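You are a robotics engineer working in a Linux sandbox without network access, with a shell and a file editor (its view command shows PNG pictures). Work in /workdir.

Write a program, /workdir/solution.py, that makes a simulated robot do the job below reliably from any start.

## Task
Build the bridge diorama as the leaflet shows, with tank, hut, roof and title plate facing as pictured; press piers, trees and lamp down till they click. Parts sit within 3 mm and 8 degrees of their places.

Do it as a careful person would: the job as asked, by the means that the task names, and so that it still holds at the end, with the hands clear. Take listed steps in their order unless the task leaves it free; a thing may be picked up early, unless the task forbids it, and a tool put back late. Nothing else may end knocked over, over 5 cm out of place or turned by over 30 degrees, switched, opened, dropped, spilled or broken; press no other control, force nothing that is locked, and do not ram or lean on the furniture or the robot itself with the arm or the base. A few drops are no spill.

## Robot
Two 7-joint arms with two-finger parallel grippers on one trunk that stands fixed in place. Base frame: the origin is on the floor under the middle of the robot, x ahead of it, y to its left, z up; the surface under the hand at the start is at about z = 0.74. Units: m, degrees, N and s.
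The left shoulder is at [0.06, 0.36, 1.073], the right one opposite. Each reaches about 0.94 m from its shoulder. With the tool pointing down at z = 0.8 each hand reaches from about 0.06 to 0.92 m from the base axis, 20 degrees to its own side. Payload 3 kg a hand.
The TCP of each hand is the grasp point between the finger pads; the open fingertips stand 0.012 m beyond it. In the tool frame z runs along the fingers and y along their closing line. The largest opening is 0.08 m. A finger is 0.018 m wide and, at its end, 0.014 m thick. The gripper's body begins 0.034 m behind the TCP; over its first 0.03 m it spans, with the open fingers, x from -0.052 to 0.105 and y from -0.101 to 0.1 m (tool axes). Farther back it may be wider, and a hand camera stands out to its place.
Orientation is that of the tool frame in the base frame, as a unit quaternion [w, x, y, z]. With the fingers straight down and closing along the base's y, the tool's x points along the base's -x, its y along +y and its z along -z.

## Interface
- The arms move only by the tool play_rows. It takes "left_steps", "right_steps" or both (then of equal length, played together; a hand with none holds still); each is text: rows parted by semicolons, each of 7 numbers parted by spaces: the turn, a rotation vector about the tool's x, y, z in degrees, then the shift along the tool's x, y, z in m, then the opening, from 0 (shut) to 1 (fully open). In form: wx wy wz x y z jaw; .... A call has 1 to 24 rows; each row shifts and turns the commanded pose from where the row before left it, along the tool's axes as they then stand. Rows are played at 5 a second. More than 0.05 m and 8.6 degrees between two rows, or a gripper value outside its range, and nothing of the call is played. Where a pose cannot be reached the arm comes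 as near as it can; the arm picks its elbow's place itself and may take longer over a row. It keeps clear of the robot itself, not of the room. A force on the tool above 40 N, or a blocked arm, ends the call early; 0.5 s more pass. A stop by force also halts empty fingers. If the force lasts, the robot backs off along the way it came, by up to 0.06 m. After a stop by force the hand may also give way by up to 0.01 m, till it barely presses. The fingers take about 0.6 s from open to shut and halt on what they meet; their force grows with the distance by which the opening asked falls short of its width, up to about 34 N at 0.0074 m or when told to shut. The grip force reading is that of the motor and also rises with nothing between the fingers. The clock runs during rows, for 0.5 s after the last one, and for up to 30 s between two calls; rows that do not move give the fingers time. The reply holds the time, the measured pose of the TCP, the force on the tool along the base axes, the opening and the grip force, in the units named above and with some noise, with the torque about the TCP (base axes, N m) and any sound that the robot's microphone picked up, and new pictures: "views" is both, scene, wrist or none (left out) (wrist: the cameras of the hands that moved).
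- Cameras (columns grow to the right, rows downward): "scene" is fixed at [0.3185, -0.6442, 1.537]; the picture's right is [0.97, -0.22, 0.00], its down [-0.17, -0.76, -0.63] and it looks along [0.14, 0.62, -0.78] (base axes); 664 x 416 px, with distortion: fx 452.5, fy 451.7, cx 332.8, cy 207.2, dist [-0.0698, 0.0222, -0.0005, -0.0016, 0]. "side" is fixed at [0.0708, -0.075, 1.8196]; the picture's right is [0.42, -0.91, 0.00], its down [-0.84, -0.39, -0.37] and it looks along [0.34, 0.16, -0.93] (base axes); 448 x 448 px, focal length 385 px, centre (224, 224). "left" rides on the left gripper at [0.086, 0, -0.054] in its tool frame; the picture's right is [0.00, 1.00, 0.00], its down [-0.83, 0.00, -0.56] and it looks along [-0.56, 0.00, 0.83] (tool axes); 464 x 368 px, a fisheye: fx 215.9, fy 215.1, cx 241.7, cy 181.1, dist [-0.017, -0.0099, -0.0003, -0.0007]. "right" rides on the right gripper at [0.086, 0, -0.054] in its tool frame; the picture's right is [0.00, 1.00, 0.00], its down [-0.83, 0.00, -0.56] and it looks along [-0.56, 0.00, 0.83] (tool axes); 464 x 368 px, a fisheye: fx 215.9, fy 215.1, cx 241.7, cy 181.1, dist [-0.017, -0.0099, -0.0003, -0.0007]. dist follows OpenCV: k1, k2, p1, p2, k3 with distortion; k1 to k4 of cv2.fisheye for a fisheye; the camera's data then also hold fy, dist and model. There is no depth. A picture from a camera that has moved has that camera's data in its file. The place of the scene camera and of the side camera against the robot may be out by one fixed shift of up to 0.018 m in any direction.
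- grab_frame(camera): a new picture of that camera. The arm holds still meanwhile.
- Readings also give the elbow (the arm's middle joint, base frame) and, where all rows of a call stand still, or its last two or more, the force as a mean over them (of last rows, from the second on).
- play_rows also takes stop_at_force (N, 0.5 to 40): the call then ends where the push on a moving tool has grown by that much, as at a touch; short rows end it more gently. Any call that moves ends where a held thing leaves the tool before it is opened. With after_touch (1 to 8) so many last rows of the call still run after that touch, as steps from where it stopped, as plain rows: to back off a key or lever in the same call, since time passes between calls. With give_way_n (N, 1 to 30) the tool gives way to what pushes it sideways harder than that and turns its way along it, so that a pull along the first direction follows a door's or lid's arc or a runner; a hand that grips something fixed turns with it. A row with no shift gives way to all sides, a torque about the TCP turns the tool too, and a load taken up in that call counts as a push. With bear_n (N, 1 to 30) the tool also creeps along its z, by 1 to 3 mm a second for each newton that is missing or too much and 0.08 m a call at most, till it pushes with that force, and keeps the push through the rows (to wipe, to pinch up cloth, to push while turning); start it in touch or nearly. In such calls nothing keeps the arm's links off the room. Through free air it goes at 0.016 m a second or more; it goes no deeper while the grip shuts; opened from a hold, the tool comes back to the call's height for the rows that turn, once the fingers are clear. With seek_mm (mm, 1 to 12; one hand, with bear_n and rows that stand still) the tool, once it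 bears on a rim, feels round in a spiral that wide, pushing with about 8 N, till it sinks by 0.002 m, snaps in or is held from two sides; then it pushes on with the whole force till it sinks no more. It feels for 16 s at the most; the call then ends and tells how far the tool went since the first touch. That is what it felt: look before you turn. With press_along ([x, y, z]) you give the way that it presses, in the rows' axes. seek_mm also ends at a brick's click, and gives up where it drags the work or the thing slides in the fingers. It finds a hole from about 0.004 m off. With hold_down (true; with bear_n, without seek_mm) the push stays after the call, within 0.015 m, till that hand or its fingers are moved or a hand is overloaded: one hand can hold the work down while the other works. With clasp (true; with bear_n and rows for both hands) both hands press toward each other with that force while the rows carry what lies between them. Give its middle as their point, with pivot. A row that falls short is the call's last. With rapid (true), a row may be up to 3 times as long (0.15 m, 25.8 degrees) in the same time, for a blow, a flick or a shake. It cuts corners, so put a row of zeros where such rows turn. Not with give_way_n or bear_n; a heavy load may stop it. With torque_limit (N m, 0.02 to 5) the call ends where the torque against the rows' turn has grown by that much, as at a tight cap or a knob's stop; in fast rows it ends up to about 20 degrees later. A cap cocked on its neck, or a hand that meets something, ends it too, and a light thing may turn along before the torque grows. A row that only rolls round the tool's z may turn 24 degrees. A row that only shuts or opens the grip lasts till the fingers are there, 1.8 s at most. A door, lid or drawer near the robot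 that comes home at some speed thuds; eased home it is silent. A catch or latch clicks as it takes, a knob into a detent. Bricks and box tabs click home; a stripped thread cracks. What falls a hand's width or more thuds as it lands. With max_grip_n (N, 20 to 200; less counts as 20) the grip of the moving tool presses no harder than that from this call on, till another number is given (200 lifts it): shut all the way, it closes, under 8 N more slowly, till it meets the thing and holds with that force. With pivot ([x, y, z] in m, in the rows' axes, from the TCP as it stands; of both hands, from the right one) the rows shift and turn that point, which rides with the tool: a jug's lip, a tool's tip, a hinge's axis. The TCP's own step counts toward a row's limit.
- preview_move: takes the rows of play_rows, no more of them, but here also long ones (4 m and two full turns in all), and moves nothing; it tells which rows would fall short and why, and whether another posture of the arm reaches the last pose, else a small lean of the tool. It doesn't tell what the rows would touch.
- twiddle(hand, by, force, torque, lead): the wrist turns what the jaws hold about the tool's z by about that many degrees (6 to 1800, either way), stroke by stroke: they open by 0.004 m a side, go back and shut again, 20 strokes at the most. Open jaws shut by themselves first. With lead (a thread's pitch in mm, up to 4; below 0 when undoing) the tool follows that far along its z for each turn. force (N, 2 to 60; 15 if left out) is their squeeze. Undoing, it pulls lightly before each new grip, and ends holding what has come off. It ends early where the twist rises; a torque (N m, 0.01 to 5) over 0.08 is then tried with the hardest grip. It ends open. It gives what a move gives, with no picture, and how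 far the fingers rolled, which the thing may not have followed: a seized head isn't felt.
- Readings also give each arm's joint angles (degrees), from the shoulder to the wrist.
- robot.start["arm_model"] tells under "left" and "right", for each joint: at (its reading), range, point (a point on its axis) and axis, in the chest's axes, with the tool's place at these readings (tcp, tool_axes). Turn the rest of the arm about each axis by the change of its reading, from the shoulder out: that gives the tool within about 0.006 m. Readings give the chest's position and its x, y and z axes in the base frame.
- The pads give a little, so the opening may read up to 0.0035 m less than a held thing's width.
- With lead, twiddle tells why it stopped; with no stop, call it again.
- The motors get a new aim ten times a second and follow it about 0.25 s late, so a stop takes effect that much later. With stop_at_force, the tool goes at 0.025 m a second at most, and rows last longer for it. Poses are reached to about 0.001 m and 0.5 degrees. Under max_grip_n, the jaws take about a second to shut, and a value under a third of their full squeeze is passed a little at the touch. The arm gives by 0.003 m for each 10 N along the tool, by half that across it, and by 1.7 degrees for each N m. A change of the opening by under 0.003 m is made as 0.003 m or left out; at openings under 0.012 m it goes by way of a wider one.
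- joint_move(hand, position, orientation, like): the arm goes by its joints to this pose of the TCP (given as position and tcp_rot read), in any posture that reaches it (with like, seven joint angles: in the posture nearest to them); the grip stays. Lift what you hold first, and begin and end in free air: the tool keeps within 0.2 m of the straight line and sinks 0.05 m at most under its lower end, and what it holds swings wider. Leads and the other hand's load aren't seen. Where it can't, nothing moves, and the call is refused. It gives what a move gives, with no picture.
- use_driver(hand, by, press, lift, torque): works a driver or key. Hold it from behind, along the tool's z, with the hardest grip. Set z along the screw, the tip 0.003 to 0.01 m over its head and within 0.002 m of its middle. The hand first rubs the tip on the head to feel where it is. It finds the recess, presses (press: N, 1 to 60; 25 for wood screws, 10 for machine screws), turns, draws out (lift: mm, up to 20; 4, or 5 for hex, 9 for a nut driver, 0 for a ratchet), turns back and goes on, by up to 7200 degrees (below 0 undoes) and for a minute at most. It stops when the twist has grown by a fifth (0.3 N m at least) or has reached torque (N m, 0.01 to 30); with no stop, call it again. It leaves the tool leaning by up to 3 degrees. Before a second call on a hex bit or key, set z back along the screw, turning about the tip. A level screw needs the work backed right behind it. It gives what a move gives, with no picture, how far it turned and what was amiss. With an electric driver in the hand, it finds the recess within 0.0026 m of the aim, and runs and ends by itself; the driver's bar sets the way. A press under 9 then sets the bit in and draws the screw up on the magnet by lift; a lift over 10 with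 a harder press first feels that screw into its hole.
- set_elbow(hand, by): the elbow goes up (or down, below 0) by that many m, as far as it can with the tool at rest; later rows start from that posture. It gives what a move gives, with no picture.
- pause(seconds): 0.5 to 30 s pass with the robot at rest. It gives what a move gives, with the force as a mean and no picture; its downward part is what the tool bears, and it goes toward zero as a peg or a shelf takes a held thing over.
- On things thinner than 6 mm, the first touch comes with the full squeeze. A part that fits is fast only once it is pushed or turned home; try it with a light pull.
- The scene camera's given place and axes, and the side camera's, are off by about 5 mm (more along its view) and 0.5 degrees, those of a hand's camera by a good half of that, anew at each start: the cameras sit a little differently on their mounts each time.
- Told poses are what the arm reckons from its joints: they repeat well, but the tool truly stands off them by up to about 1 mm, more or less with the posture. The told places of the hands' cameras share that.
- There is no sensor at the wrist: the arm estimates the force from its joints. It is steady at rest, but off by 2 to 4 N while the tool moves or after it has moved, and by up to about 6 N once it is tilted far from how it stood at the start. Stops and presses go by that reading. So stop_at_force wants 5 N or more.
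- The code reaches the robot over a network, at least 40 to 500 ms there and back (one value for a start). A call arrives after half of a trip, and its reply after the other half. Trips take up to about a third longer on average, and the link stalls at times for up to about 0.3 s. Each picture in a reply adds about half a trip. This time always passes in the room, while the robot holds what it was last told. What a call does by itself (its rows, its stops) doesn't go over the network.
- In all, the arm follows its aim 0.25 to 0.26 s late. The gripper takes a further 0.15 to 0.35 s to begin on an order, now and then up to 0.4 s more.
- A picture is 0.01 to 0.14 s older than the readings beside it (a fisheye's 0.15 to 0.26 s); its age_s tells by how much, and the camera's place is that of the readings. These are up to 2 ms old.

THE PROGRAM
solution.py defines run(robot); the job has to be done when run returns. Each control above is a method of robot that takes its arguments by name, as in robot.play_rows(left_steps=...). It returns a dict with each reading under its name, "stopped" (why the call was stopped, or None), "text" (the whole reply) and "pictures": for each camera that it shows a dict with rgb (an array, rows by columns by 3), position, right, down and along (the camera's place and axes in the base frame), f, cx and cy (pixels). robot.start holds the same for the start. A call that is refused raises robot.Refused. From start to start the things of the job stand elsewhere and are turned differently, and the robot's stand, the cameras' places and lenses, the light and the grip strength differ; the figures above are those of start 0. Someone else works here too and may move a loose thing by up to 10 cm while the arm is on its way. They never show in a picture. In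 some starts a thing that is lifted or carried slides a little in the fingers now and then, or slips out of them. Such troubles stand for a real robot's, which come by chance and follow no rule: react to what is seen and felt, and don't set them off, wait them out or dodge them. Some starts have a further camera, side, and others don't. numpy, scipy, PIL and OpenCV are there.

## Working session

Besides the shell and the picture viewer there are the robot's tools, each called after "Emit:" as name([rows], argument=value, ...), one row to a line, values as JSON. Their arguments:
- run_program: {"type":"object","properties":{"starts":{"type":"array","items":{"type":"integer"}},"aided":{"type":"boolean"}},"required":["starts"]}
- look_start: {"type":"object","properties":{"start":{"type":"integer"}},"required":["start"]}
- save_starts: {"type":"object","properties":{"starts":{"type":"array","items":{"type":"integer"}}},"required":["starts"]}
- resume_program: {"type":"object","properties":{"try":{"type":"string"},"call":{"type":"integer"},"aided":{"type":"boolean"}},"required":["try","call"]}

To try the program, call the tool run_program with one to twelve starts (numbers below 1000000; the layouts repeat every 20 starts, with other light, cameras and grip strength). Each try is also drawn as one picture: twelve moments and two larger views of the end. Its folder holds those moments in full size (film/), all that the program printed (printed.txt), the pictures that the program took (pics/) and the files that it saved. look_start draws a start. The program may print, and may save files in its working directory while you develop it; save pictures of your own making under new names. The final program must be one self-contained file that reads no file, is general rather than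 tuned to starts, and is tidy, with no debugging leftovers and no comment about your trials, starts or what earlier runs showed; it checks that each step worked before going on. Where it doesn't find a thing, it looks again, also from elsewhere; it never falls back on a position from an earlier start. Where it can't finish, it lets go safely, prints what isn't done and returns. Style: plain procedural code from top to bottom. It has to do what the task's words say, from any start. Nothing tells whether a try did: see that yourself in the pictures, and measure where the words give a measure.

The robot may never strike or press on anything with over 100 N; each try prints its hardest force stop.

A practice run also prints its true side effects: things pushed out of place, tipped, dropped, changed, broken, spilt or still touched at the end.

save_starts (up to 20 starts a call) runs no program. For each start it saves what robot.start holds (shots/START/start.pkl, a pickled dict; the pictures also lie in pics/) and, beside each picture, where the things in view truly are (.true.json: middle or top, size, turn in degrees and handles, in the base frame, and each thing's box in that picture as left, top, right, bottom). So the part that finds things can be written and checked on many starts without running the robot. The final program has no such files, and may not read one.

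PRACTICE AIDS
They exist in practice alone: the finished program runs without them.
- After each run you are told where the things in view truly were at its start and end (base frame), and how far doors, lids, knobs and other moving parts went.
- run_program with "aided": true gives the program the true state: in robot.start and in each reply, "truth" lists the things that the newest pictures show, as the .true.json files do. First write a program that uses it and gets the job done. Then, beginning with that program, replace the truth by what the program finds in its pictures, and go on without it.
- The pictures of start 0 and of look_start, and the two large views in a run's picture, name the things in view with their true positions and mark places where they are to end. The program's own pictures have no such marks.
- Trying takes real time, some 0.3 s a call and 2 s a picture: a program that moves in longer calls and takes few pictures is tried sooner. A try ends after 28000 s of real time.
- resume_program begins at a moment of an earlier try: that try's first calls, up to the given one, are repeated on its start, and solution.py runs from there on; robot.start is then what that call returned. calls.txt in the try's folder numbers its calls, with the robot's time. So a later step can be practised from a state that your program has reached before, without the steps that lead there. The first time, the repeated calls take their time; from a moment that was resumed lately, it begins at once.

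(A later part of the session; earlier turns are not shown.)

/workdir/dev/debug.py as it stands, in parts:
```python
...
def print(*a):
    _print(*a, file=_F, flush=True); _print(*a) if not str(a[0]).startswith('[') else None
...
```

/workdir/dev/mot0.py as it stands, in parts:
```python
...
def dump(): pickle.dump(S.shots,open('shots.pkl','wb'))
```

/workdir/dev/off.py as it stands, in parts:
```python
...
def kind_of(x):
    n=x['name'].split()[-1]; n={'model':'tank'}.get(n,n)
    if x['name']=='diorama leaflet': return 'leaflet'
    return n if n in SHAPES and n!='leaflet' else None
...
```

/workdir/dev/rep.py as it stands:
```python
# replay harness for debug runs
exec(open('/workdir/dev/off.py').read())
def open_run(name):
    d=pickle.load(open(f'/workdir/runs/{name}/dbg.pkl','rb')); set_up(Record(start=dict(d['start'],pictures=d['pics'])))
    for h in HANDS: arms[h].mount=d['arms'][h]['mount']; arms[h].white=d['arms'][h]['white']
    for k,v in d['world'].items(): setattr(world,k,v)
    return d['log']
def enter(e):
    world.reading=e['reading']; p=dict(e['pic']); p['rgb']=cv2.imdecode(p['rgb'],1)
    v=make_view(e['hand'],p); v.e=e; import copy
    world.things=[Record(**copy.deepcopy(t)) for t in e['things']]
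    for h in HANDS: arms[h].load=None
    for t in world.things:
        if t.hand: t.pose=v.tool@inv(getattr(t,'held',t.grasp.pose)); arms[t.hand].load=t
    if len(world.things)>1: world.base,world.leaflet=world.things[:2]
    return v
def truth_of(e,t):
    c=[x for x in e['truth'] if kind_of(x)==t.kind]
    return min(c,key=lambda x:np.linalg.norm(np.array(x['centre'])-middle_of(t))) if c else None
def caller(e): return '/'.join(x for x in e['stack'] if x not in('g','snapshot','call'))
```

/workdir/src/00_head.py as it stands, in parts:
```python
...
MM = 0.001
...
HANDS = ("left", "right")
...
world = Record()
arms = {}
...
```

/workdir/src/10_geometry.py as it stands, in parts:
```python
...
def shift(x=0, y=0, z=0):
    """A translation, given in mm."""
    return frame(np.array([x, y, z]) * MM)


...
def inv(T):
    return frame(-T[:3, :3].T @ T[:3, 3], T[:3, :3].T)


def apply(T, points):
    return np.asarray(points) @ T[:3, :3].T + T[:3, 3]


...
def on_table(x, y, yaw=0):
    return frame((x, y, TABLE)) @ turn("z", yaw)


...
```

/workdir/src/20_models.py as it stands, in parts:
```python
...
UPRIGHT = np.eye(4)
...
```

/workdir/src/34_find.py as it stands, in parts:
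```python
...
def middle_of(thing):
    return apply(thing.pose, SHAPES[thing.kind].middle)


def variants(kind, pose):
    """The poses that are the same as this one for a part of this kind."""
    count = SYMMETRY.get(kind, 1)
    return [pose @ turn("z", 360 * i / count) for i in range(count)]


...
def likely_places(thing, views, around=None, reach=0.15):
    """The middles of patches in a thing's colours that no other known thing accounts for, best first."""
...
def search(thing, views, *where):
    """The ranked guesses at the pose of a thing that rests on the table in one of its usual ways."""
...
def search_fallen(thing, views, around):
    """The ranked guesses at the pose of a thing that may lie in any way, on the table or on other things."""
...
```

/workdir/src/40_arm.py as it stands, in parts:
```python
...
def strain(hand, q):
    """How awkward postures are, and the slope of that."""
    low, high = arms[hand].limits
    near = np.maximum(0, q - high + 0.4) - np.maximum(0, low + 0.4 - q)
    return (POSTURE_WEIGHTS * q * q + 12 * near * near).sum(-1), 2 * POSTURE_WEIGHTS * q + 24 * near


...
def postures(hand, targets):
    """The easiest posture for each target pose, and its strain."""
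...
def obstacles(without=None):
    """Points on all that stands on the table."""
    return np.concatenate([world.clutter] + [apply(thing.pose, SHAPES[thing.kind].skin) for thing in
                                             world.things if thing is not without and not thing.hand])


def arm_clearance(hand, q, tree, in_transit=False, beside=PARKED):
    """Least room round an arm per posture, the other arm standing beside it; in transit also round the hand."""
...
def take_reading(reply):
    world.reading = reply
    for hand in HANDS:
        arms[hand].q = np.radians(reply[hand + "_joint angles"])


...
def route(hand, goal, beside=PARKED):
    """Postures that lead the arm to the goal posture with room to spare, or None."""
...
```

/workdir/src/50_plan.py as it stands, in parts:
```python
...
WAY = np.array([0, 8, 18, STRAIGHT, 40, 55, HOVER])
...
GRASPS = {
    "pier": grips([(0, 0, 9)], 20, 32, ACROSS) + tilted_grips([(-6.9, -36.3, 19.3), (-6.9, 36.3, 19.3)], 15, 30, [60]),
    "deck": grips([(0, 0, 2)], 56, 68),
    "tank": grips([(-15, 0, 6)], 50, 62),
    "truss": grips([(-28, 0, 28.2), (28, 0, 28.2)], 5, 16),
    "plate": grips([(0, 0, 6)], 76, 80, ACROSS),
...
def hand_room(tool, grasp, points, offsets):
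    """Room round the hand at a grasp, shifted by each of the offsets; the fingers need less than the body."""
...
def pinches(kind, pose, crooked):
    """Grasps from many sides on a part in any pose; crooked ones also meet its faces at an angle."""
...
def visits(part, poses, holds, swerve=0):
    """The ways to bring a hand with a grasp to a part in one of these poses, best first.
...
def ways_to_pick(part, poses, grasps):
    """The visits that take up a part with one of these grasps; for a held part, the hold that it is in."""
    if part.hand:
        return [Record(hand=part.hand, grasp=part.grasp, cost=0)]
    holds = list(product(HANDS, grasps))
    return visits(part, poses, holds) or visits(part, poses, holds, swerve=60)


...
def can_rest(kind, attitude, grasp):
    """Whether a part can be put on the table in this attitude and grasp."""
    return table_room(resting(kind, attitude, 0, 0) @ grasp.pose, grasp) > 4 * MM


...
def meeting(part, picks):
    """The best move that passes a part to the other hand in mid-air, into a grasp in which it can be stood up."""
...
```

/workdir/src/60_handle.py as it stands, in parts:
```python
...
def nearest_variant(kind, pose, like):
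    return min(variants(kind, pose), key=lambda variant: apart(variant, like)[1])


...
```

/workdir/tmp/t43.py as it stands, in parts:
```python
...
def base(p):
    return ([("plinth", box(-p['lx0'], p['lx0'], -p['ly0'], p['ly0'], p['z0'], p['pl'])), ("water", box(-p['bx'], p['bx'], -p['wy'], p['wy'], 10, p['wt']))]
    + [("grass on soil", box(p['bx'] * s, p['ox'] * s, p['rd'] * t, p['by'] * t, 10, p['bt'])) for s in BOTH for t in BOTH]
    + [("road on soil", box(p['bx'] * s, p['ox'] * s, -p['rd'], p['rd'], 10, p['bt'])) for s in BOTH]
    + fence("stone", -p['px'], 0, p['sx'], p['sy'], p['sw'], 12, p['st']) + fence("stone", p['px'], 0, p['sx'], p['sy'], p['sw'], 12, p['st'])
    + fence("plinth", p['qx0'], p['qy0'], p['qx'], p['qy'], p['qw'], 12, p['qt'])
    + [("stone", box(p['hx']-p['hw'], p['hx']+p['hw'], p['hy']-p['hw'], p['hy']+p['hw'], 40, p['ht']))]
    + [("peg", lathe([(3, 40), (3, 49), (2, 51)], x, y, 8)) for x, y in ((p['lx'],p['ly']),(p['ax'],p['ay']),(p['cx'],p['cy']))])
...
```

```bash
cd /workdir && for s in 24; do echo "=== $s"; grep -v "    base\|  facing" runs/017_start$s/log.txt | cut -c1-230 | tail -22; done; for s in 35; do echo "=== $s"; grep -v "    base\|  facing" runs/017_start$s/log.txt | cut -c1-230 | tail -8; done;  for s in 26; do echo "=== $s"; grep -v "    base\|  facing" runs/017_start$s/log.txt | cut -c1-250 | grep -B6 -A6 "REFUSED\|stopped" | head -90; done
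```

```text
=== 24
[244 462s p47]   pick True gap 4.0
[248 468s p48]   load gap 4.0 slid [ 0.2 -0.1  1.7] est-true [ 0.1 -0.8  3.6] yaw -0.6 tilt 0.2/3
[251 473s p49]   load gap 4.0 slid [0.5 0.1 1.4] est-true [ 0.5 -0.   3.3] yaw -0.3 tilt 0.2/3
[253 477s p49]     TAP truss height 5.2 F [ 0.6  0.7 -0.3] TRUE off base-axes [ 0.4 -0.   3.2] tap-axes [-0.4 0.0] yaw 0.0 tilt 1
[256 480s p50]   load gap 4.0 slid [ 0.4 -0.1  0.9] est-true [ 0.3 -0.3  1.8] yaw -0.3 tilt 0.4/1
[258 484s p50]     TAP truss height 4.1 F [-1.1  0.9 -1.3] TRUE off base-axes [ 0.4 -0.   3.2] tap-axes [-0.4 0.0] yaw 0.0 tilt 0
[261 486s p51]   load gap 4.0 slid [ 0.3 -0.2  0.6] est-true [ 0.7 -0.5  0.8] yaw -0.5 tilt 0.3/0
[263 491s p51]     TAP truss height 2.4 F [0.9 3.1 0.9] TRUE off base-axes [-0.6  1.   2.2] tap-axes [0.6 -1.0] yaw 0.0 tilt 2
[266 493s p52]   load gap 4.0 slid [ 0.  -0.1  0.4] est-true [-0.2  0.6  0. ] yaw -0.5 tilt 0.1/2
[268 498s p52]     TAP truss height 1.0 F [0.3 1.4 0.9] TRUE off base-axes [0.4 1.  1.2] tap-axes [-0.4 -1.0] yaw 0.0 tilt 1
[278 512s p55]   SITS truss True est-true [ 0.7  0.8 -0.1] yaw 0.1 tilt 0.0/0 TRUE on base [ -0.6 -35. ] foot 34.0 mid 51.0 yaw -180.0 tilt 0
[278 512s p55]   SEATED truss True TRUE on base [ -0.6 -35. ] foot 34.0 mid 51.0 yaw -180.0 tilt 0
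[278 512s p55] PLAN plate cpu 3.2: insert l 0.3 w76 tilt0 at [ 454.5 -117.6] gcost 0.0 > l 7.1 w76 tilt0 at [646.7  98.5]
[282 524s p56]   spot plate True cpu 0.7 est-true [-0.  -0.2  0.4] yaw -0.3 tilt 0.0/0
[286 533s p56]   pick True gap 75.4
[287 533s p56]    joint_move stopped: stopped (left hand): the held thing left the tool; the commanded pose is now the measured one heard: None
Trying again: the plate has slipped out of the fingers.
[303 559s p60]   examined plate True cpu 7 at [543.3 -43.3] est-true [-0.1  0.5  0.4]  tilt 90.3/90
[303 559s p60] PLAN plate cpu 46.8: None
No hand can bring a plate to its place.
Not done: plate, hut, roof, lamp, tree, tree
[304 592s p60] END cpu 157
=== 35
[276 475s p55]   load gap 75.1 slid [0.3 0.7 0.1] est-true [0.1 0.3 0.2] yaw -0.4 tilt 0.4/0
[279 480s p56]   load gap 75.1 slid [0.2 0.2 0.6] est-true [-0.4 -0.2  0.8] yaw -0.6 tilt 0.5/0
[281 484s p56]     TAP plate height 0.7 F [1.1 0.1 1.5] TRUE off base-axes [-0.2 -0.6  0.9] tap-axes [-0.6 0.2] yaw 0.0 tilt 0
[285 488s p57]   SEATED plate True TRUE on base [ -0.2 -72.6] foot 14.0 mid 23.0 yaw 0.0 tilt 0
[285 488s p57] PLAN hut cpu 4.0: None
No hand can bring a hut to its place.
Not done: hut, roof, lamp, tree, tree
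[286 496s p57] END cpu 99
=== 26
[65 94s p20] survey cpu 50 ['base', 'leaflet', 'deck', 'tank', 'roof', 'truss', 'truss', 'plate', 'tree', 'tree', 'hut', 'pier', 'pier', 'lamp'] {'left': array([ 1.4,  0.4, -4.4]), 'right': array([-0.2,  1.6,  4.4])}
[65 94s p20] PLAN pier cpu 2.5: lay l 8.6 w15 tilt30 at [419.5 402.8] gcost 0.0 > l 0.8 w15 tilt60 at [387. 625.]
[66 94s p20]   REFUSED joint_move it found no way there; nothing moved
[68 128s p20]   REFUSED joint_move it found no way there; nothing moved
[69 128s p20]   REFUSED joint_move it found no way there; nothing moved
[70 128s p20]   REFUSED joint_move it found no way there; nothing moved
Trying again: the left arm refuses a move: it found no way there; nothing moved.
[71 131s p20] PLAN pier cpu 2.2: lay l 8.6 w15 tilt30 at [419.5 402.8] gcost 0.0 > l 0.8 w15 tilt60 at [387. 625.]
[72 131s p20]   REFUSED joint_move it found no way there; nothing moved
[73 131s p20]   REFUSED joint_move it found no way there; nothing moved
[75 136s p20]   REFUSED joint_move it found no way there; nothing moved
[77 138s p20]   REFUSED joint_move it found no way there; nothing moved
Trying again: the left arm refuses a move: it found no way there; nothing moved.
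[77 138s p20] PLAN pier cpu 2.2: lay l 8.6 w15 tilt30 at [419.5 402.8] gcost 0.0 > l 0.8 w15 tilt60 at [387. 625.]
[78 138s p20]   REFUSED joint_move it found no way there; nothing moved
[79 138s p20]   REFUSED joint_move it found no way there; nothing moved
[80 138s p20]   REFUSED joint_move it found no way there; nothing moved
[82 142s p20]   REFUSED joint_move it found no way there; nothing moved
Trying again: the left arm refuses a move: it found no way there; nothing moved.
[83 144s p20] PLAN pier cpu 2.3: lay l 8.6 w15 tilt30 at [419.5 402.8] gcost 0.0 > l 0.8 w15 tilt60 at [387. 625.]
[88 156s p21]   spot pier True cpu 1.6 est-true [ 0.  -0.8  0. ]  tilt 90.0/90
[92 165s p21]   pick True gap 14.9
[97 173s p22]   load gap 14.9 slid [ 0.4  0.1 -1.1] est-true [ 0.7 -0.8  0.3] yaw -0.1 tilt 0.2/0
[102 181s p22] PLAN pier cpu 0.7: insert l 0.1 w20 tilt0 at [387. 625.] gcost 0.0 > l 0.8 w20 tilt0 at [376.8 103.3]
--
[203 350s p37]   load gap 55.4 slid [0.  0.6 0.5] est-true [-0.4 -0.4  0.2] yaw -0.4 tilt 0.2/0
[205 354s p37]     TAP deck height 1.0 F [-0.4  0.5  0.9] TRUE off base-axes [-1.   0.   0.7] tap-axes [1.0 -0.0] yaw 0.0 tilt 0
[215 367s p40]   SITS deck True est-true [-0.8  0.2 -0.7] yaw -0.3 tilt 0.0/0 TRUE on base [-1.  0.] foot 34.0 mid 40.0 yaw -180.0 tilt 0
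[215 367s p40]   SEATED deck True TRUE on base [-1.  0.] foot 34.0 mid 40.0 yaw -180.0 tilt 0
[215 367s p40] PLAN tank cpu 0.5: insert r 0.1 w50 tilt0 at [ 576.2 -222. ] gcost 0.0 > r 1.1 w50 tilt0 at [376.1 150.2]
[220 379s p41]   spot tank True cpu 1.1 est-true [-0.9  0.5 -0.9] yaw -0.3 tilt 0.0/0
[224 385s p41]    play_rows stopped: stopped in row 5 (right hand): the held thing left the tool; the commanded pose is now the measured one heard: None
Trying again: the tank has slipped out of the fingers.
[240 408s p45]   examined tank True cpu 6 at [ 576.8 -223. ] est-true [-0.9  0.3 -0.9] yaw 0.2 tilt 0.0/0
[240 408s p45] PLAN tank cpu 0.5: insert r 0.1 w50 tilt0 at [ 570.8 -214.5] gcost 0.0 > r 1.1 w50 tilt0 at [376.1 150.2]
[244 421s p46]   spot tank True cpu 0.3 est-true [-0.9  0.1 -0.9] yaw 0.2 tilt 0.0/0
[248 428s p46]   pick True gap 49.5
[251 432s p47]   load gap 49.5 slid [-0.2  0.3  0.3] est-true [-0.3  0.5 -0.5] yaw -0.2 tilt 0.1/0
--
[260 445s p49] PLAN truss cpu 1.0: insert l 0.2 w5 tilt15 at [540.6 375.5] gcost 0.3 > l 2.2 w5 tilt15 at [340.2 143. ]
[265 458s p50]   spot truss True cpu 1.2 est-true [-1.  -1.2 -0.1] yaw 0.1 tilt 0.0/0
[269 466s p50]   pick True gap 4.0
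[273 470s p51]   load gap 4.0 slid [ 0.  -0.1  0.3] est-true [-0.9 -0.6  0.2] yaw -0.4 tilt 0.1/1
[276 475s p52]   load gap 4.0 slid [-0.  -0.   0.1] est-true [-1.1 -0.1  0.6] yaw -0.4 tilt 0.1/1
[278 479s p52]     TAP truss height 0.6 F [ 0.  -0.4  0.3] TRUE off base-axes [-0.4  0.   0.2] tap-axes [0.4 -0.0] yaw 0.0 tilt 0
[279 479s p52]    play_rows stopped: stopped in row 1 (left hand): the force on the tool passed its limit at 40 N (the readings are from after the stop); the commanded pose is now the measured one heard: None
[282 483s p53]   SEATED truss True TRUE on base [-0.4 36. ] foot 34.0 mid 51.0 yaw -180.0 tilt 0
[282 483s p53] PLAN truss cpu 0.9: insert l 0.2 w5 tilt15 at [491.9 504.3] gcost 0.3 > l 1.3 w5 tilt15 at [412.3 143.6]
[286 490s p54]   spot truss True cpu 0.8 est-true [-0.  -1.2 -0.1] yaw -0.2 tilt 0.0/0
[290 497s p54]   pick True gap 4.3
[293 500s p55]   load gap 4.3 slid [ 0.5 -0.   0.5] est-true [-0.7 -0.3  0.4] yaw -0.1 tilt 0.1/2
[296 505s p56]   load gap 4.3 slid [ 0.5 -0.1  0.5] est-true [-0.9 -0.2  0.8] yaw -0.6 tilt 0.1/2
--
[366 626s p70]   load gap 41.9 slid [-0.3 -0.   0.6] est-true [-0.4  0.5  0.5] yaw -0.3 tilt 0.1/0
[368 631s p70]     TAP roof height 0.4 F [-0.1 -2.2  7.4] TRUE off base-axes [ 0.  -0.1 -0.6] tap-axes [-0.1 -0.0] yaw 0.0 tilt 0
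[373 636s p71]   SEATED roof True TRUE on base [120.   56.9] foot 69.0 mid 80.0 yaw 0.0 tilt 0
[373 636s p71] PLAN lamp cpu 3.9: lay r 3.7 w4 tilt33 at [ 370.7 -167.2] gcost 0.0 > r 0.3 w4 tilt60 at [ 406.4 -140. ]
[377 648s p72]   spot lamp True cpu 1.4 est-true [-0.2 -0.   0.6]  tilt 92.7/93
[381 656s p72]   pick True gap 3.0
[382 656s p72]   REFUSED joint_move it found no way there; nothing moved
[386 664s p73]   load gap 3.0 slid [ 0.3 -0.1  0. ] est-true [0.2 0.1 0.2]  tilt 0.4/0
[391 672s p73] PLAN lamp cpu 3.9: insert r 0.1 w4 tilt0 at [ 406.4 -140. ] gcost 0.0 > r 0.3 w4 tilt0 at [421.  245.9]
[396 682s p74]   spot lamp True cpu 0.9 est-true [-0.9  0.2  0.5]  tilt 0.0/0
[400 689s p74]   pick True gap 3.6
[403 694s p75]   load gap 3.6 slid [-0.  -0.   0.3] est-true [-0.1 -0.2  0.5]  tilt 0.2/0
[406 699s p76]   load gap 3.6 slid [-0.   0.   0.3] est-true [-0.6 -0.5  0. ]  tilt 0.2/0
--
[496 869s p95]   load gap 25.7 slid [-0.1 -0.1  0.1] est-true [-0.3 -0.5 -0. ]  tilt 0.1/0
[498 873s p95]     TAP tree height 1.3 F [-0.6  0.6  1.6] TRUE off base-axes [0.  0.9 1.5] tap-axes [-0.8 0.5] yaw 23.0 tilt 0
[502 879s p95]     press True F 23.2 (unloaded -0.1)
[505 884s p95] PLAN tree cpu 3.9: lay r 1.5 w26 tilt38 at [ 346.7 -258.1] gcost 0.0 > r 0.1 w26 tilt50 at [ 414.2 -140. ]
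[510 895s p96]   spot tree True cpu 1.1 est-true [-0.3 -0.1  1.1]  tilt 88.0/90
[514 903s p96]   pick True gap 25.7
[515 903s p96]   REFUSED joint_move it found no way there; nothing moved
[519 911s p97]   load gap 25.7 slid [-0.  -0.1  0.4] est-true [0.5 0.4 0.2]  tilt 0.3/2
[524 920s p97] PLAN tree cpu 3.2: insert r 0.1 w26 tilt0 at [ 414.2 -140. ] gcost 0.0 > r 0.2 w26 tilt0 at [319.7  20.3]
[529 933s p98]   spot tree True cpu 0.9 est-true [-0.1  0.1  0.5]  tilt 0.0/0
[533 941s p98]   pick True gap 26.1
[536 947s p99]   load gap 26.1 slid [-0.1 -0.1 -0.1] est-true [-0.3  0.   0.3]  tilt 0.3/0
[539 952s p100]   load gap 26.1 slid [-0.1 -0.1 -0. ] est-true [-0.3 -0.4  0.6]  tilt 0.2/0
```

View /workdir/runs/017_start24/film.png

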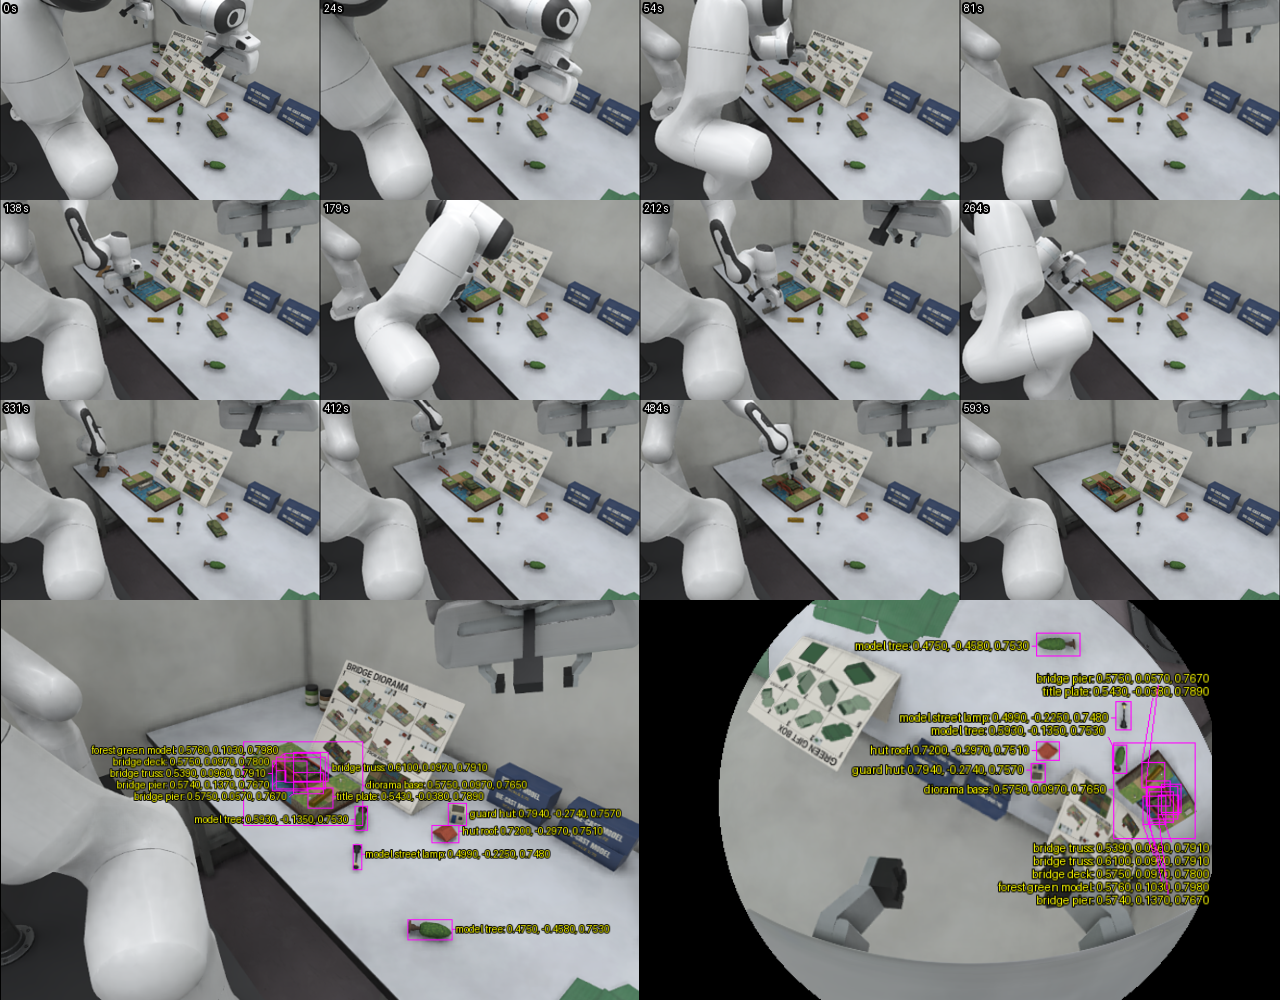

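```bash
cd /workdir && cat > tmp/t52.py <<'E'
exec(open('/workdir/dev/rep.py').read())
log=open_run('017_start35')
e=log[-1]; v=enter(e); take_reading(e['reading'])
p=[t for t in world.things if t.kind=='hut'][0]; print(p.pose[:3,3], world.back, world.left, world.front, world.right)
for t in world.things: print(t.kind, middle_of(t)*1000, t.lost)
goal=world.base.pose@shift(120,57,42)
fin=visits(p,variants('hut',goal),list(product(HANDS,GRASPS['hut']))); print('finals',len(fin),[(f.hand,round(f.cost,1)) for f in fin[:5]])
pk=ways_to_pick(p,[p.pose],GRASPS['hut']); print('picks',len(pk),[(f.hand,round(f.cost,1)) for f in pk[:5]])
pts=obstacles(p); tree=cKDTree(pts)
for name,pose in (('pick',p.pose),('goal',goal)):
  for h in HANDS:
    for g in GRASPS['hut']:
        T=pose@g.pose; q,c=postures(h,[T])
        if np.isfinite(c[0]): print(name,h,'tool z',T[:3,2],'x',T[:3,0],'cost',c.round(1),'arm',arm_clearance(h,q,tree)*1000,'hand',round(hand_room(T,g,pts,np.outer(WAY,(0,0,MM)))*1000,1))
E
python3 tmp/t52.py
```

```text
[ 0.9  -0.75  0.74] 1.0 0.685 0.335 -0.75
base [465.98  79.79 765.5 ] False
leaflet [867.04  14.21 872.5 ] False
deck [465.98  79.79 779.3 ] False
tank [465.03  72.55 798.1 ] False
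roof [633.32 -37.22 751.6 ] False
truss [430.28  84.46 790.85] False
truss [501.67  75.12 790.85] False
plate [394.59  89.13 763.15] False
tree [ 663.96 -255.47  754.15] False
tree [ 623.91 -122.09  754.15] False
hut [ 895.4  -747.33  757.  ] False
pier [471.17 119.46 767.  ] False
pier [460.79  40.13 767.  ] False
lamp [ 755.63 -373.64  748.56] False
finals 35 [('right', np.float64(0.2)), ('right', np.float64(0.2)), ('right', np.float64(0.2)), ('left', np.float64(0.3)), ('left', np.float64(0.3))]
picks 0 []
goal left tool z [-0.  0. -1.] x [0.13 0.99 0.  ] cost [0.2] arm [95.15] hand 9.0
goal left tool z [-0.03 -0.26 -0.97] x [ 0.13  0.96 -0.26] cost [0.2] arm [82.28] hand 7.5
goal left tool z [-0.03 -0.26 -0.97] x [-0.13 -0.96  0.26] cost [0.3] arm [82.28] hand 7.5
goal left tool z [ 0.03  0.26 -0.97] x [0.13 0.96 0.26] cost [0.3] arm [100.29] hand 7.8
goal left tool z [-0.06 -0.5  -0.87] x [ 0.11  0.86 -0.5 ] cost [0.6] arm [65.82] hand 3.0
goal left tool z [-0.06 -0.5  -0.87] x [-0.11 -0.86  0.5 ] cost [0.6] arm [65.82] hand 7.8
goal left tool z [ 0.06  0.5  -0.87] x [0.11 0.86 0.5 ] cost [0.4] arm [93.51] hand 7.8
goal left tool z [-0.  0. -1.] x [-0.99  0.13  0.  ] cost [0.2] arm [95.15] hand 9.0
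goal left tool z [-0.  0. -1.] x [ 0.99 -0.13 -0.  ] cost [0.2] arm [95.15] hand 9.0
goal left tool z [ 0.26 -0.03 -0.97] x [-0.96  0.13 -0.26] cost [0.3] arm [83.37] hand 7.5
goal left tool z [ 0.26 -0.03 -0.97] x [ 0.96 -0.13  0.26] cost [0.3] arm [83.37] hand 7.5
goal left tool z [-0.26  0.03 -0.97] x [-0.96  0.13  0.26] cost [0.2] arm [100.29] hand 7.8
goal left tool z [-0.26  0.03 -0.97] x [ 0.96 -0.13 -0.26] cost [0.2] arm [100.29] hand 7.8
goal left tool z [ 0.5  -0.06 -0.87] x [-0.86  0.11 -0.5 ] cost [1.1] arm [70.31] hand 7.8
goal left tool z [ 0.5  -0.06 -0.87] x [ 0.86 -0.11  0.5 ] cost [1.1] arm [70.31] hand 7.8
goal left tool z [-0.5   0.06 -0.87] x [-0.86  0.11  0.5 ] cost [0.2] arm [96.11] hand 7.8
goal left tool z [-0.5   0.06 -0.87] x [ 0.86 -0.11 -0.5 ] cost [0.2] arm [96.11] hand 7.8
goal right tool z [-0.  0. -1.] x [-0.13 -0.99 -0.  ] cost [0.1] arm [95.15] hand 9.0
goal right tool z [-0.03 -0.26 -0.97] x [-0.13 -0.96  0.26] cost [0.2] arm [82.28] hand 7.5
goal right tool z [ 0.03  0.26 -0.97] x [0.13 0.96 0.26] cost [0.4] arm [100.29] hand 7.8
goal right tool z [ 0.03  0.26 -0.97] x [-0.13 -0.96 -0.26] cost [0.2] arm [100.29] hand 7.8
goal right tool z [-0.06 -0.5  -0.87] x [ 0.11  0.86 -0.5 ] cost [1.3] arm [65.82] hand 3.0
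goal right tool z [-0.06 -0.5  -0.87] x [-0.11 -0.86  0.5 ] cost [0.3] arm [65.82] hand 7.8
goal right tool z [ 0.06  0.5  -0.87] x [0.11 0.86 0.5 ] cost [0.9] arm [93.51] hand 7.8
goal right tool z [ 0.06  0.5  -0.87] x [-0.11 -0.86 -0.5 ] cost [0.8] arm [93.51] hand 7.8
goal right tool z [-0.  0. -1.] x [-0.99  0.13  0.  ] cost [0.1] arm [95.15] hand 9.0
goal right tool z [-0.  0. -1.] x [ 0.99 -0.13 -0.  ] cost [0.1] arm [95.15] hand 9.0
goal right tool z [ 0.26 -0.03 -0.97] x [-0.96  0.13 -0.26] cost [0.3] arm [83.37] hand 7.5
goal right tool z [ 0.26 -0.03 -0.97] x [ 0.96 -0.13  0.26] cost [0.3] arm [83.37] hand 7.5
goal right tool z [-0.26  0.03 -0.97] x [-0.96  0.13  0.26] cost [0.1] arm [100.29] hand 7.8
goal right tool z [-0.26  0.03 -0.97] x [ 0.96 -0.13 -0.26] cost [0.1] arm [100.29] hand 7.8
goal right tool z [ 0.5  -0.06 -0.87] x [-0.86  0.11 -0.5 ] cost [1.4] arm [70.31] hand 7.8
goal right tool z [ 0.5  -0.06 -0.87] x [ 0.86 -0.11  0.5 ] cost [1.2] arm [70.31] hand 7.8
goal right tool z [-0.5   0.06 -0.87] x [-0.86  0.11  0.5 ] cost [0.1] arm [96.11] hand 7.8
goal right tool z [-0.5   0.06 -0.87] x [ 0.86 -0.11 -0.5 ] cost [0.1] arm [96.11] hand 7.8
```

View /workdir/runs/017_start35/film.png

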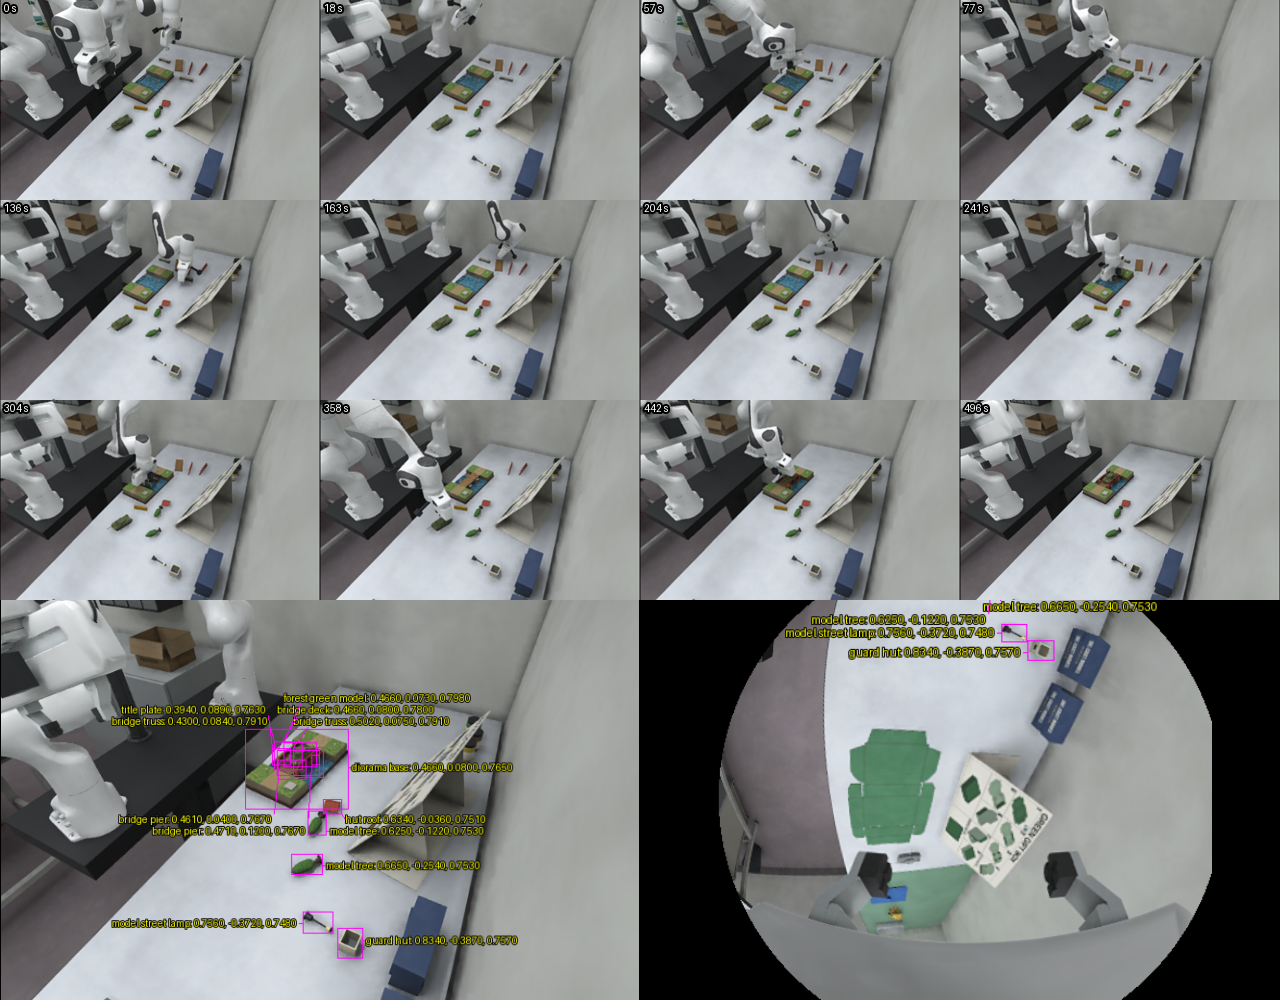

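```bash
cd /workdir && cat > tmp/t53.py <<'E'
exec(open('/workdir/dev/rep.py').read())
log=open_run('017_start35')
vs=[enter(e) for e in log if 'survey' in e['stack']]
e=log[20]; enter(e)
p=[t for t in world.things if t.kind=='hut'][0]
print(np.array(likely_places(p,vs))*1000)
for q,T in search(p,vs)[:8]: print(round(q,2),T[:3,3]*1000)
log=open_run('017_start24')
vs=[enter(e) for e in log[-4:]]; take_reading(log[-1]['reading'])
p=[t for t in world.things if t.kind=='plate'][0]
q,T=search_fallen(p,vs,middle_of(p))[0]; p.pose=T; p.lost=False; print(q); print(inv(world.base.pose)@T)
pickle.dump(T,open('tmp/plate24.pkl','wb'))
goal=world.base.pose@shift(0,-72,13.8)
fin=visits(p,variants('plate',goal),list(product(HANDS,GRASPS['plate']))); print('finals',len(fin),[(f.hand,round(f.cost,1)) for f in fin[:5]])
for crooked in (False,True):
    P=pinches('plate',p.pose,crooked); t=time.time(); pk=ways_to_pick(p,[p.pose],P); print(len(P),len(pk),time.time()-t)
    for k in pk[:10]: print('  ',k.hand,round(k.cost,1),round(k.grasp.cost,1),round(k.grasp.width),k.grasp.pose[:3,1],k.grasp.pose[:3,2],can_rest('plate',UPRIGHT,k.grasp))
    t=time.time(); print(meeting(p,pk)[0],time.time()-t)
E
python3 tmp/t53.py
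```

```text
[[ 764.   -750.    750.23]
 [ 827.   -387.    750.23]
 [ 914.   -750.    750.23]
 [ 506.   -213.    750.23]
 [ 881.   -750.    750.23]
 [ 854.   -402.    750.23]
 [ 797.   -750.    750.23]
 [ 848.   -750.    750.23]]
0.58 [ 834.16 -389.15  740.  ]
0.58 [ 834.17 -389.13  740.  ]
0.53 [ 834.13 -389.21  740.  ]
0.53 [ 834.12 -389.08  740.  ]
0.53 [ 834.11 -389.07  740.  ]
0.53 [ 834.13 -389.21  740.  ]
0.48 [ 834.25 -389.16  740.  ]
0.48 [ 834.25 -389.14  740.  ]
0.668167606846677
[[ 0.23 -0.01  0.97 -0.14]
 [-0.97 -0.    0.23  0.03]
 [-0.   -1.   -0.01  0.05]
 [ 0.    0.    0.    1.  ]]
finals 4 [('left', np.float64(7.1)), ('right', np.float64(7.2)), ('left', np.float64(6.9)), ('right', np.float64(8.2))]
116 20 3.002434730529785
   right 0.9 0.9 76 [-1. -0.  0.] [-0.    1.    0.01] False
   left 0.9 0.9 76 [ 1.  0. -0.] [-0.    1.    0.01] False
   right 0.9 0.9 19 [-0.  0.  1.] [0. 1. 0.] False
   right 0.9 0.9 19 [-0. -0. -1.] [0. 1. 0.] False
   left 1.0 0.9 19 [-0. -0. -1.] [0. 1. 0.] False
   left 1.0 0.9 19 [-0.  0.  1.] [0. 1. 0.] False
   right 1.2 0.9 76 [ 1.  0. -0.] [-0.    1.    0.01] False
   right 0.9 1.3 76 [-1. -0.  0.] [-0.    1.    0.01] False
   right 0.9 1.3 76 [-1. -0.  0.] [-0.    1.    0.01] False
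   left 0.9 1.3 76 [ 1.  0. -0.] [-0.    1.    0.01] False
inf 1.5058598518371582
1419 86 40.2680881023407
   right 0.9 0.9 76 [-1. -0.  0.] [-0.    1.    0.01] False
   left 0.9 0.9 76 [ 1.  0. -0.] [-0.    1.    0.01] False
   right 0.9 0.9 19 [-0.  0.  1.] [0. 1. 0.] False
   right 0.9 0.9 19 [-0. -0. -1.] [0. 1. 0.] False
   left 1.0 0.9 19 [-0. -0. -1.] [0. 1. 0.] False
   left 1.0 0.9 19 [-0.  0.  1.] [0. 1. 0.] False
   right 1.2 0.9 76 [ 1.  0. -0.] [-0.    1.    0.01] False
   right 0.9 1.3 76 [-1. -0.  0.] [-0.    1.    0.01] False
   right 0.9 1.3 76 [-1. -0.  0.] [-0.    1.    0.01] False
   left 0.9 1.3 76 [ 1.  0. -0.] [-0.    1.    0.01] False
inf 2.9160516262054443
```

```bash
cd /workdir && cat > tmp/t54.py <<'E'
exec(open('/workdir/dev/rep.py').read())
log=open_run('017_start26')
for i in (51,52):
    e=log[i]; v=enter(e); B=world.base.pose; r=e['reading']
    print(e['call'],caller(e),(inv(B)@v.tool)[:3,3]*1000,(inv(B)@v.tool)[:3,:3],r['left_contact_force'],r['left_finger_gap'])
    b=[x for x in e['truth'] if kind_of(x)=='base'][0]; Bt=on_table(*b['centre'][:2],b['yaw']); print(b['centre'],b['yaw'])
    for x in e['truth']:
        if kind_of(x) in('tank','truss','deck'): print(kind_of(x),apply(inv(Bt),x['centre'])*1000,x['yaw']-b['yaw'],x['tilt'])
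e=log[51]; v=enter(e); p=arms['left'].load
T=world.base.pose@nearest_variant('truss',shift(0,36,34),inv(world.base.pose)@p.pose)@p.held
print((inv(world.base.pose)@T)[:3,3]*1000, hand_room(T,p.grasp,obstacles(p),np.zeros((1,3)))*1000)
ims=[cv2.resize(cv2.imdecode(log[i]['pic']['rgb'],1)[...,::-1],None,fx=1.5,fy=1.5) for i in (51,52)]
cv2.imwrite('tmp/a.png',np.hstack(ims))
E
python3 tmp/t54.py; sed -n '276,283p' runs/017_start26/calls.txt
```

```text
276 fill_seat/insert/line_up/look_at_load [28.05 36.31 89.8 ] [[ 0.97 -0.    0.26]
 [-0.   -1.    0.  ]
 [ 0.26 -0.   -0.97]] [0.4, 1.2, 0.9] 0.004
[0.377, 0.144, 0.765] 91.0
truss [ 357.94 -121.27   17.  ] -171.0 0
truss [-0.37 36.01 64.  ] -180.0 1
deck [-1.    0.02 40.  ] -180.0 0
tank [ 7.02  0.88 58.  ] 0.0 0
282 build/fill_seat/insert/is_seated [  9.12  36.14 145.  ] [[ 0.97 -0.    0.26]
 [-0.   -1.   -0.  ]
 [ 0.26  0.   -0.97]] [0.9, 0.4, -0.6] 0.0155
[0.377, 0.144, 0.765] 91.0
truss [ 357.94 -121.27   17.  ] -171.0 0
truss [-0.37 36.01 51.  ] -180.0 0
deck [-1.    0.02 40.  ] -180.0 0
tank [ 6.98 -1.12 58.  ] -1.0 0
[28.   36.   76.12] 1.466459615802284
276 494.1 s play_rows
277 495.4 s play_rows
278 497.1 s play_rows
279 499.4 s joint_move
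280 500.3 s play_rows
281 500.6 s grab_frame
282 504.1 s play_rows
283 505.0 s play_rows
```

View /workdir/tmp/a.png

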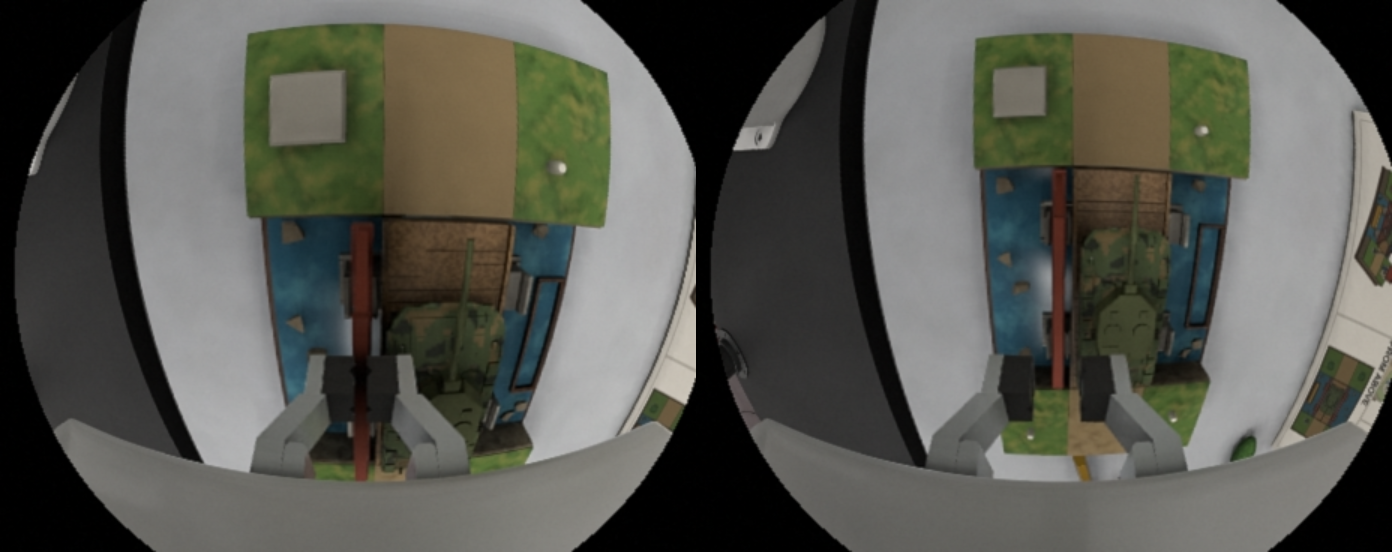

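```bash
cd /workdir && cat > tmp/t55.py <<'E'
exec(open('/workdir/dev/rep.py').read())
log=open_run('017_start26')
e=log[20]; v=enter(e); print(caller(e), e['reading']['left_joint angles'], np.degrees(arms['left'].limits))
take_reading(log[19]['reading']); print(log[19]['reading']['left_joint angles'])
for h in HANDS: arms[h].load=None
p=min([t for t in world.things if t.kind=='pier'],key=lambda t:np.linalg.norm(middle_of(t)[:2]-(.4195,.4028)))
for t in world.things: print(t.kind, middle_of(t)*1000)
pk=ways_to_pick(p,variants('pier',p.pose),GRASPS['pier'])
tree=cKDTree(obstacles(p))
for k in pk[:6]:
    print(k.hand,round(k.cost,1),np.degrees(k.behind[0]),strain(k.hand,k.behind[0])[0],k.behind[1][:3,2],hand_room(k.pose@k.grasp.pose,k.grasp,obstacles(p),np.zeros((1,3)))*1000)
k=pk[0]; w=route('left',k.behind[0]); print([np.degrees(x) for x in w])
E
python3 tmp/t55.py; sed -n '60,90p' runs/017_start26/calls.txt; grep -h -c REFUSED runs/01[67]*/log.txt | tr '\n' ' '
```

```text
<lambda>/build/fill_seat/pick [-124.5, 39.8, 73.7, 168.1, -146.6, 24.1, 89.8] [[-164.  -99. -164.   30. -164.  -33. -209.]
 [ 164.   99.  164.  174.  164.  179.  119.]]
[27.3, -3.3, 12.8, 161.2, 41.7, 14.7, 100.5]
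base [376.4  143.26 765.5 ]
leaflet [721.36 104.96 872.5 ]
deck [621.01 476.9  745.3 ]
tank [ 576.47 -222.22  756.1 ]
roof [ 437.98 -124.62  751.6 ]
truss [540.64 375.52 756.85]
truss [491.9  504.28 756.85]
plate [ 372.86 -102.28  749.35]
tree [ 348.39 -297.59  754.15]
tree [572.57 -96.55 754.15]
hut [ 504.03 -320.26  757.  ]
pier [406.54 401.74 750.  ]
pier [281.64 520.01 750.  ]
lamp [ 352.95 -195.54  748.56]
left 8.6 [-123.1    37.69   74.01  167.53 -147.55   22.65   92.92] 7.554082784277987 [ 0.5   0.04 -0.87] 18.5
[array([ -92.8 ,   11.91,   97.89,  168.27, -121.19,  -13.73,  113.27]), array([-123.1 ,   37.69,   74.01,  167.53, -147.55,   22.65,   92.92])]
60 90.0 s joint_move
61 90.9 s play_rows
62 91.2 s grab_frame
63 93.3 s joint_move
64 94.2 s play_rows
65 94.5 s grab_frame
66 127.5 s joint_move
67 131.2 s play_rows
68 136.1 s joint_move
69 137.9 s joint_move
70 142.4 s joint_move
71 144.5 s play_rows
72 151.6 s joint_move
73 153.8 s joint_move
74 155.3 s play_rows
75 156.2 s play_rows
76 156.5 s grab_frame
77 159.4 s play_rows
78 161.6 s play_rows
79 162.9 s play_rows
80 164.6 s play_rows
81 166.9 s joint_move
82 170.0 s joint_move
83 172.2 s joint_move
84 173.1 s play_rows
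85 173.4 s grab_frame
86 174.7 s play_rows
87 176.5 s play_rows
88 178.3 s play_rows
89 179.6 s play_rows
90 181.2 s play_rows
0 0 0 0 0 1 1 0 2 0 2 0 0 0 2 0 14 1 0 0 0 0 2 1 
```

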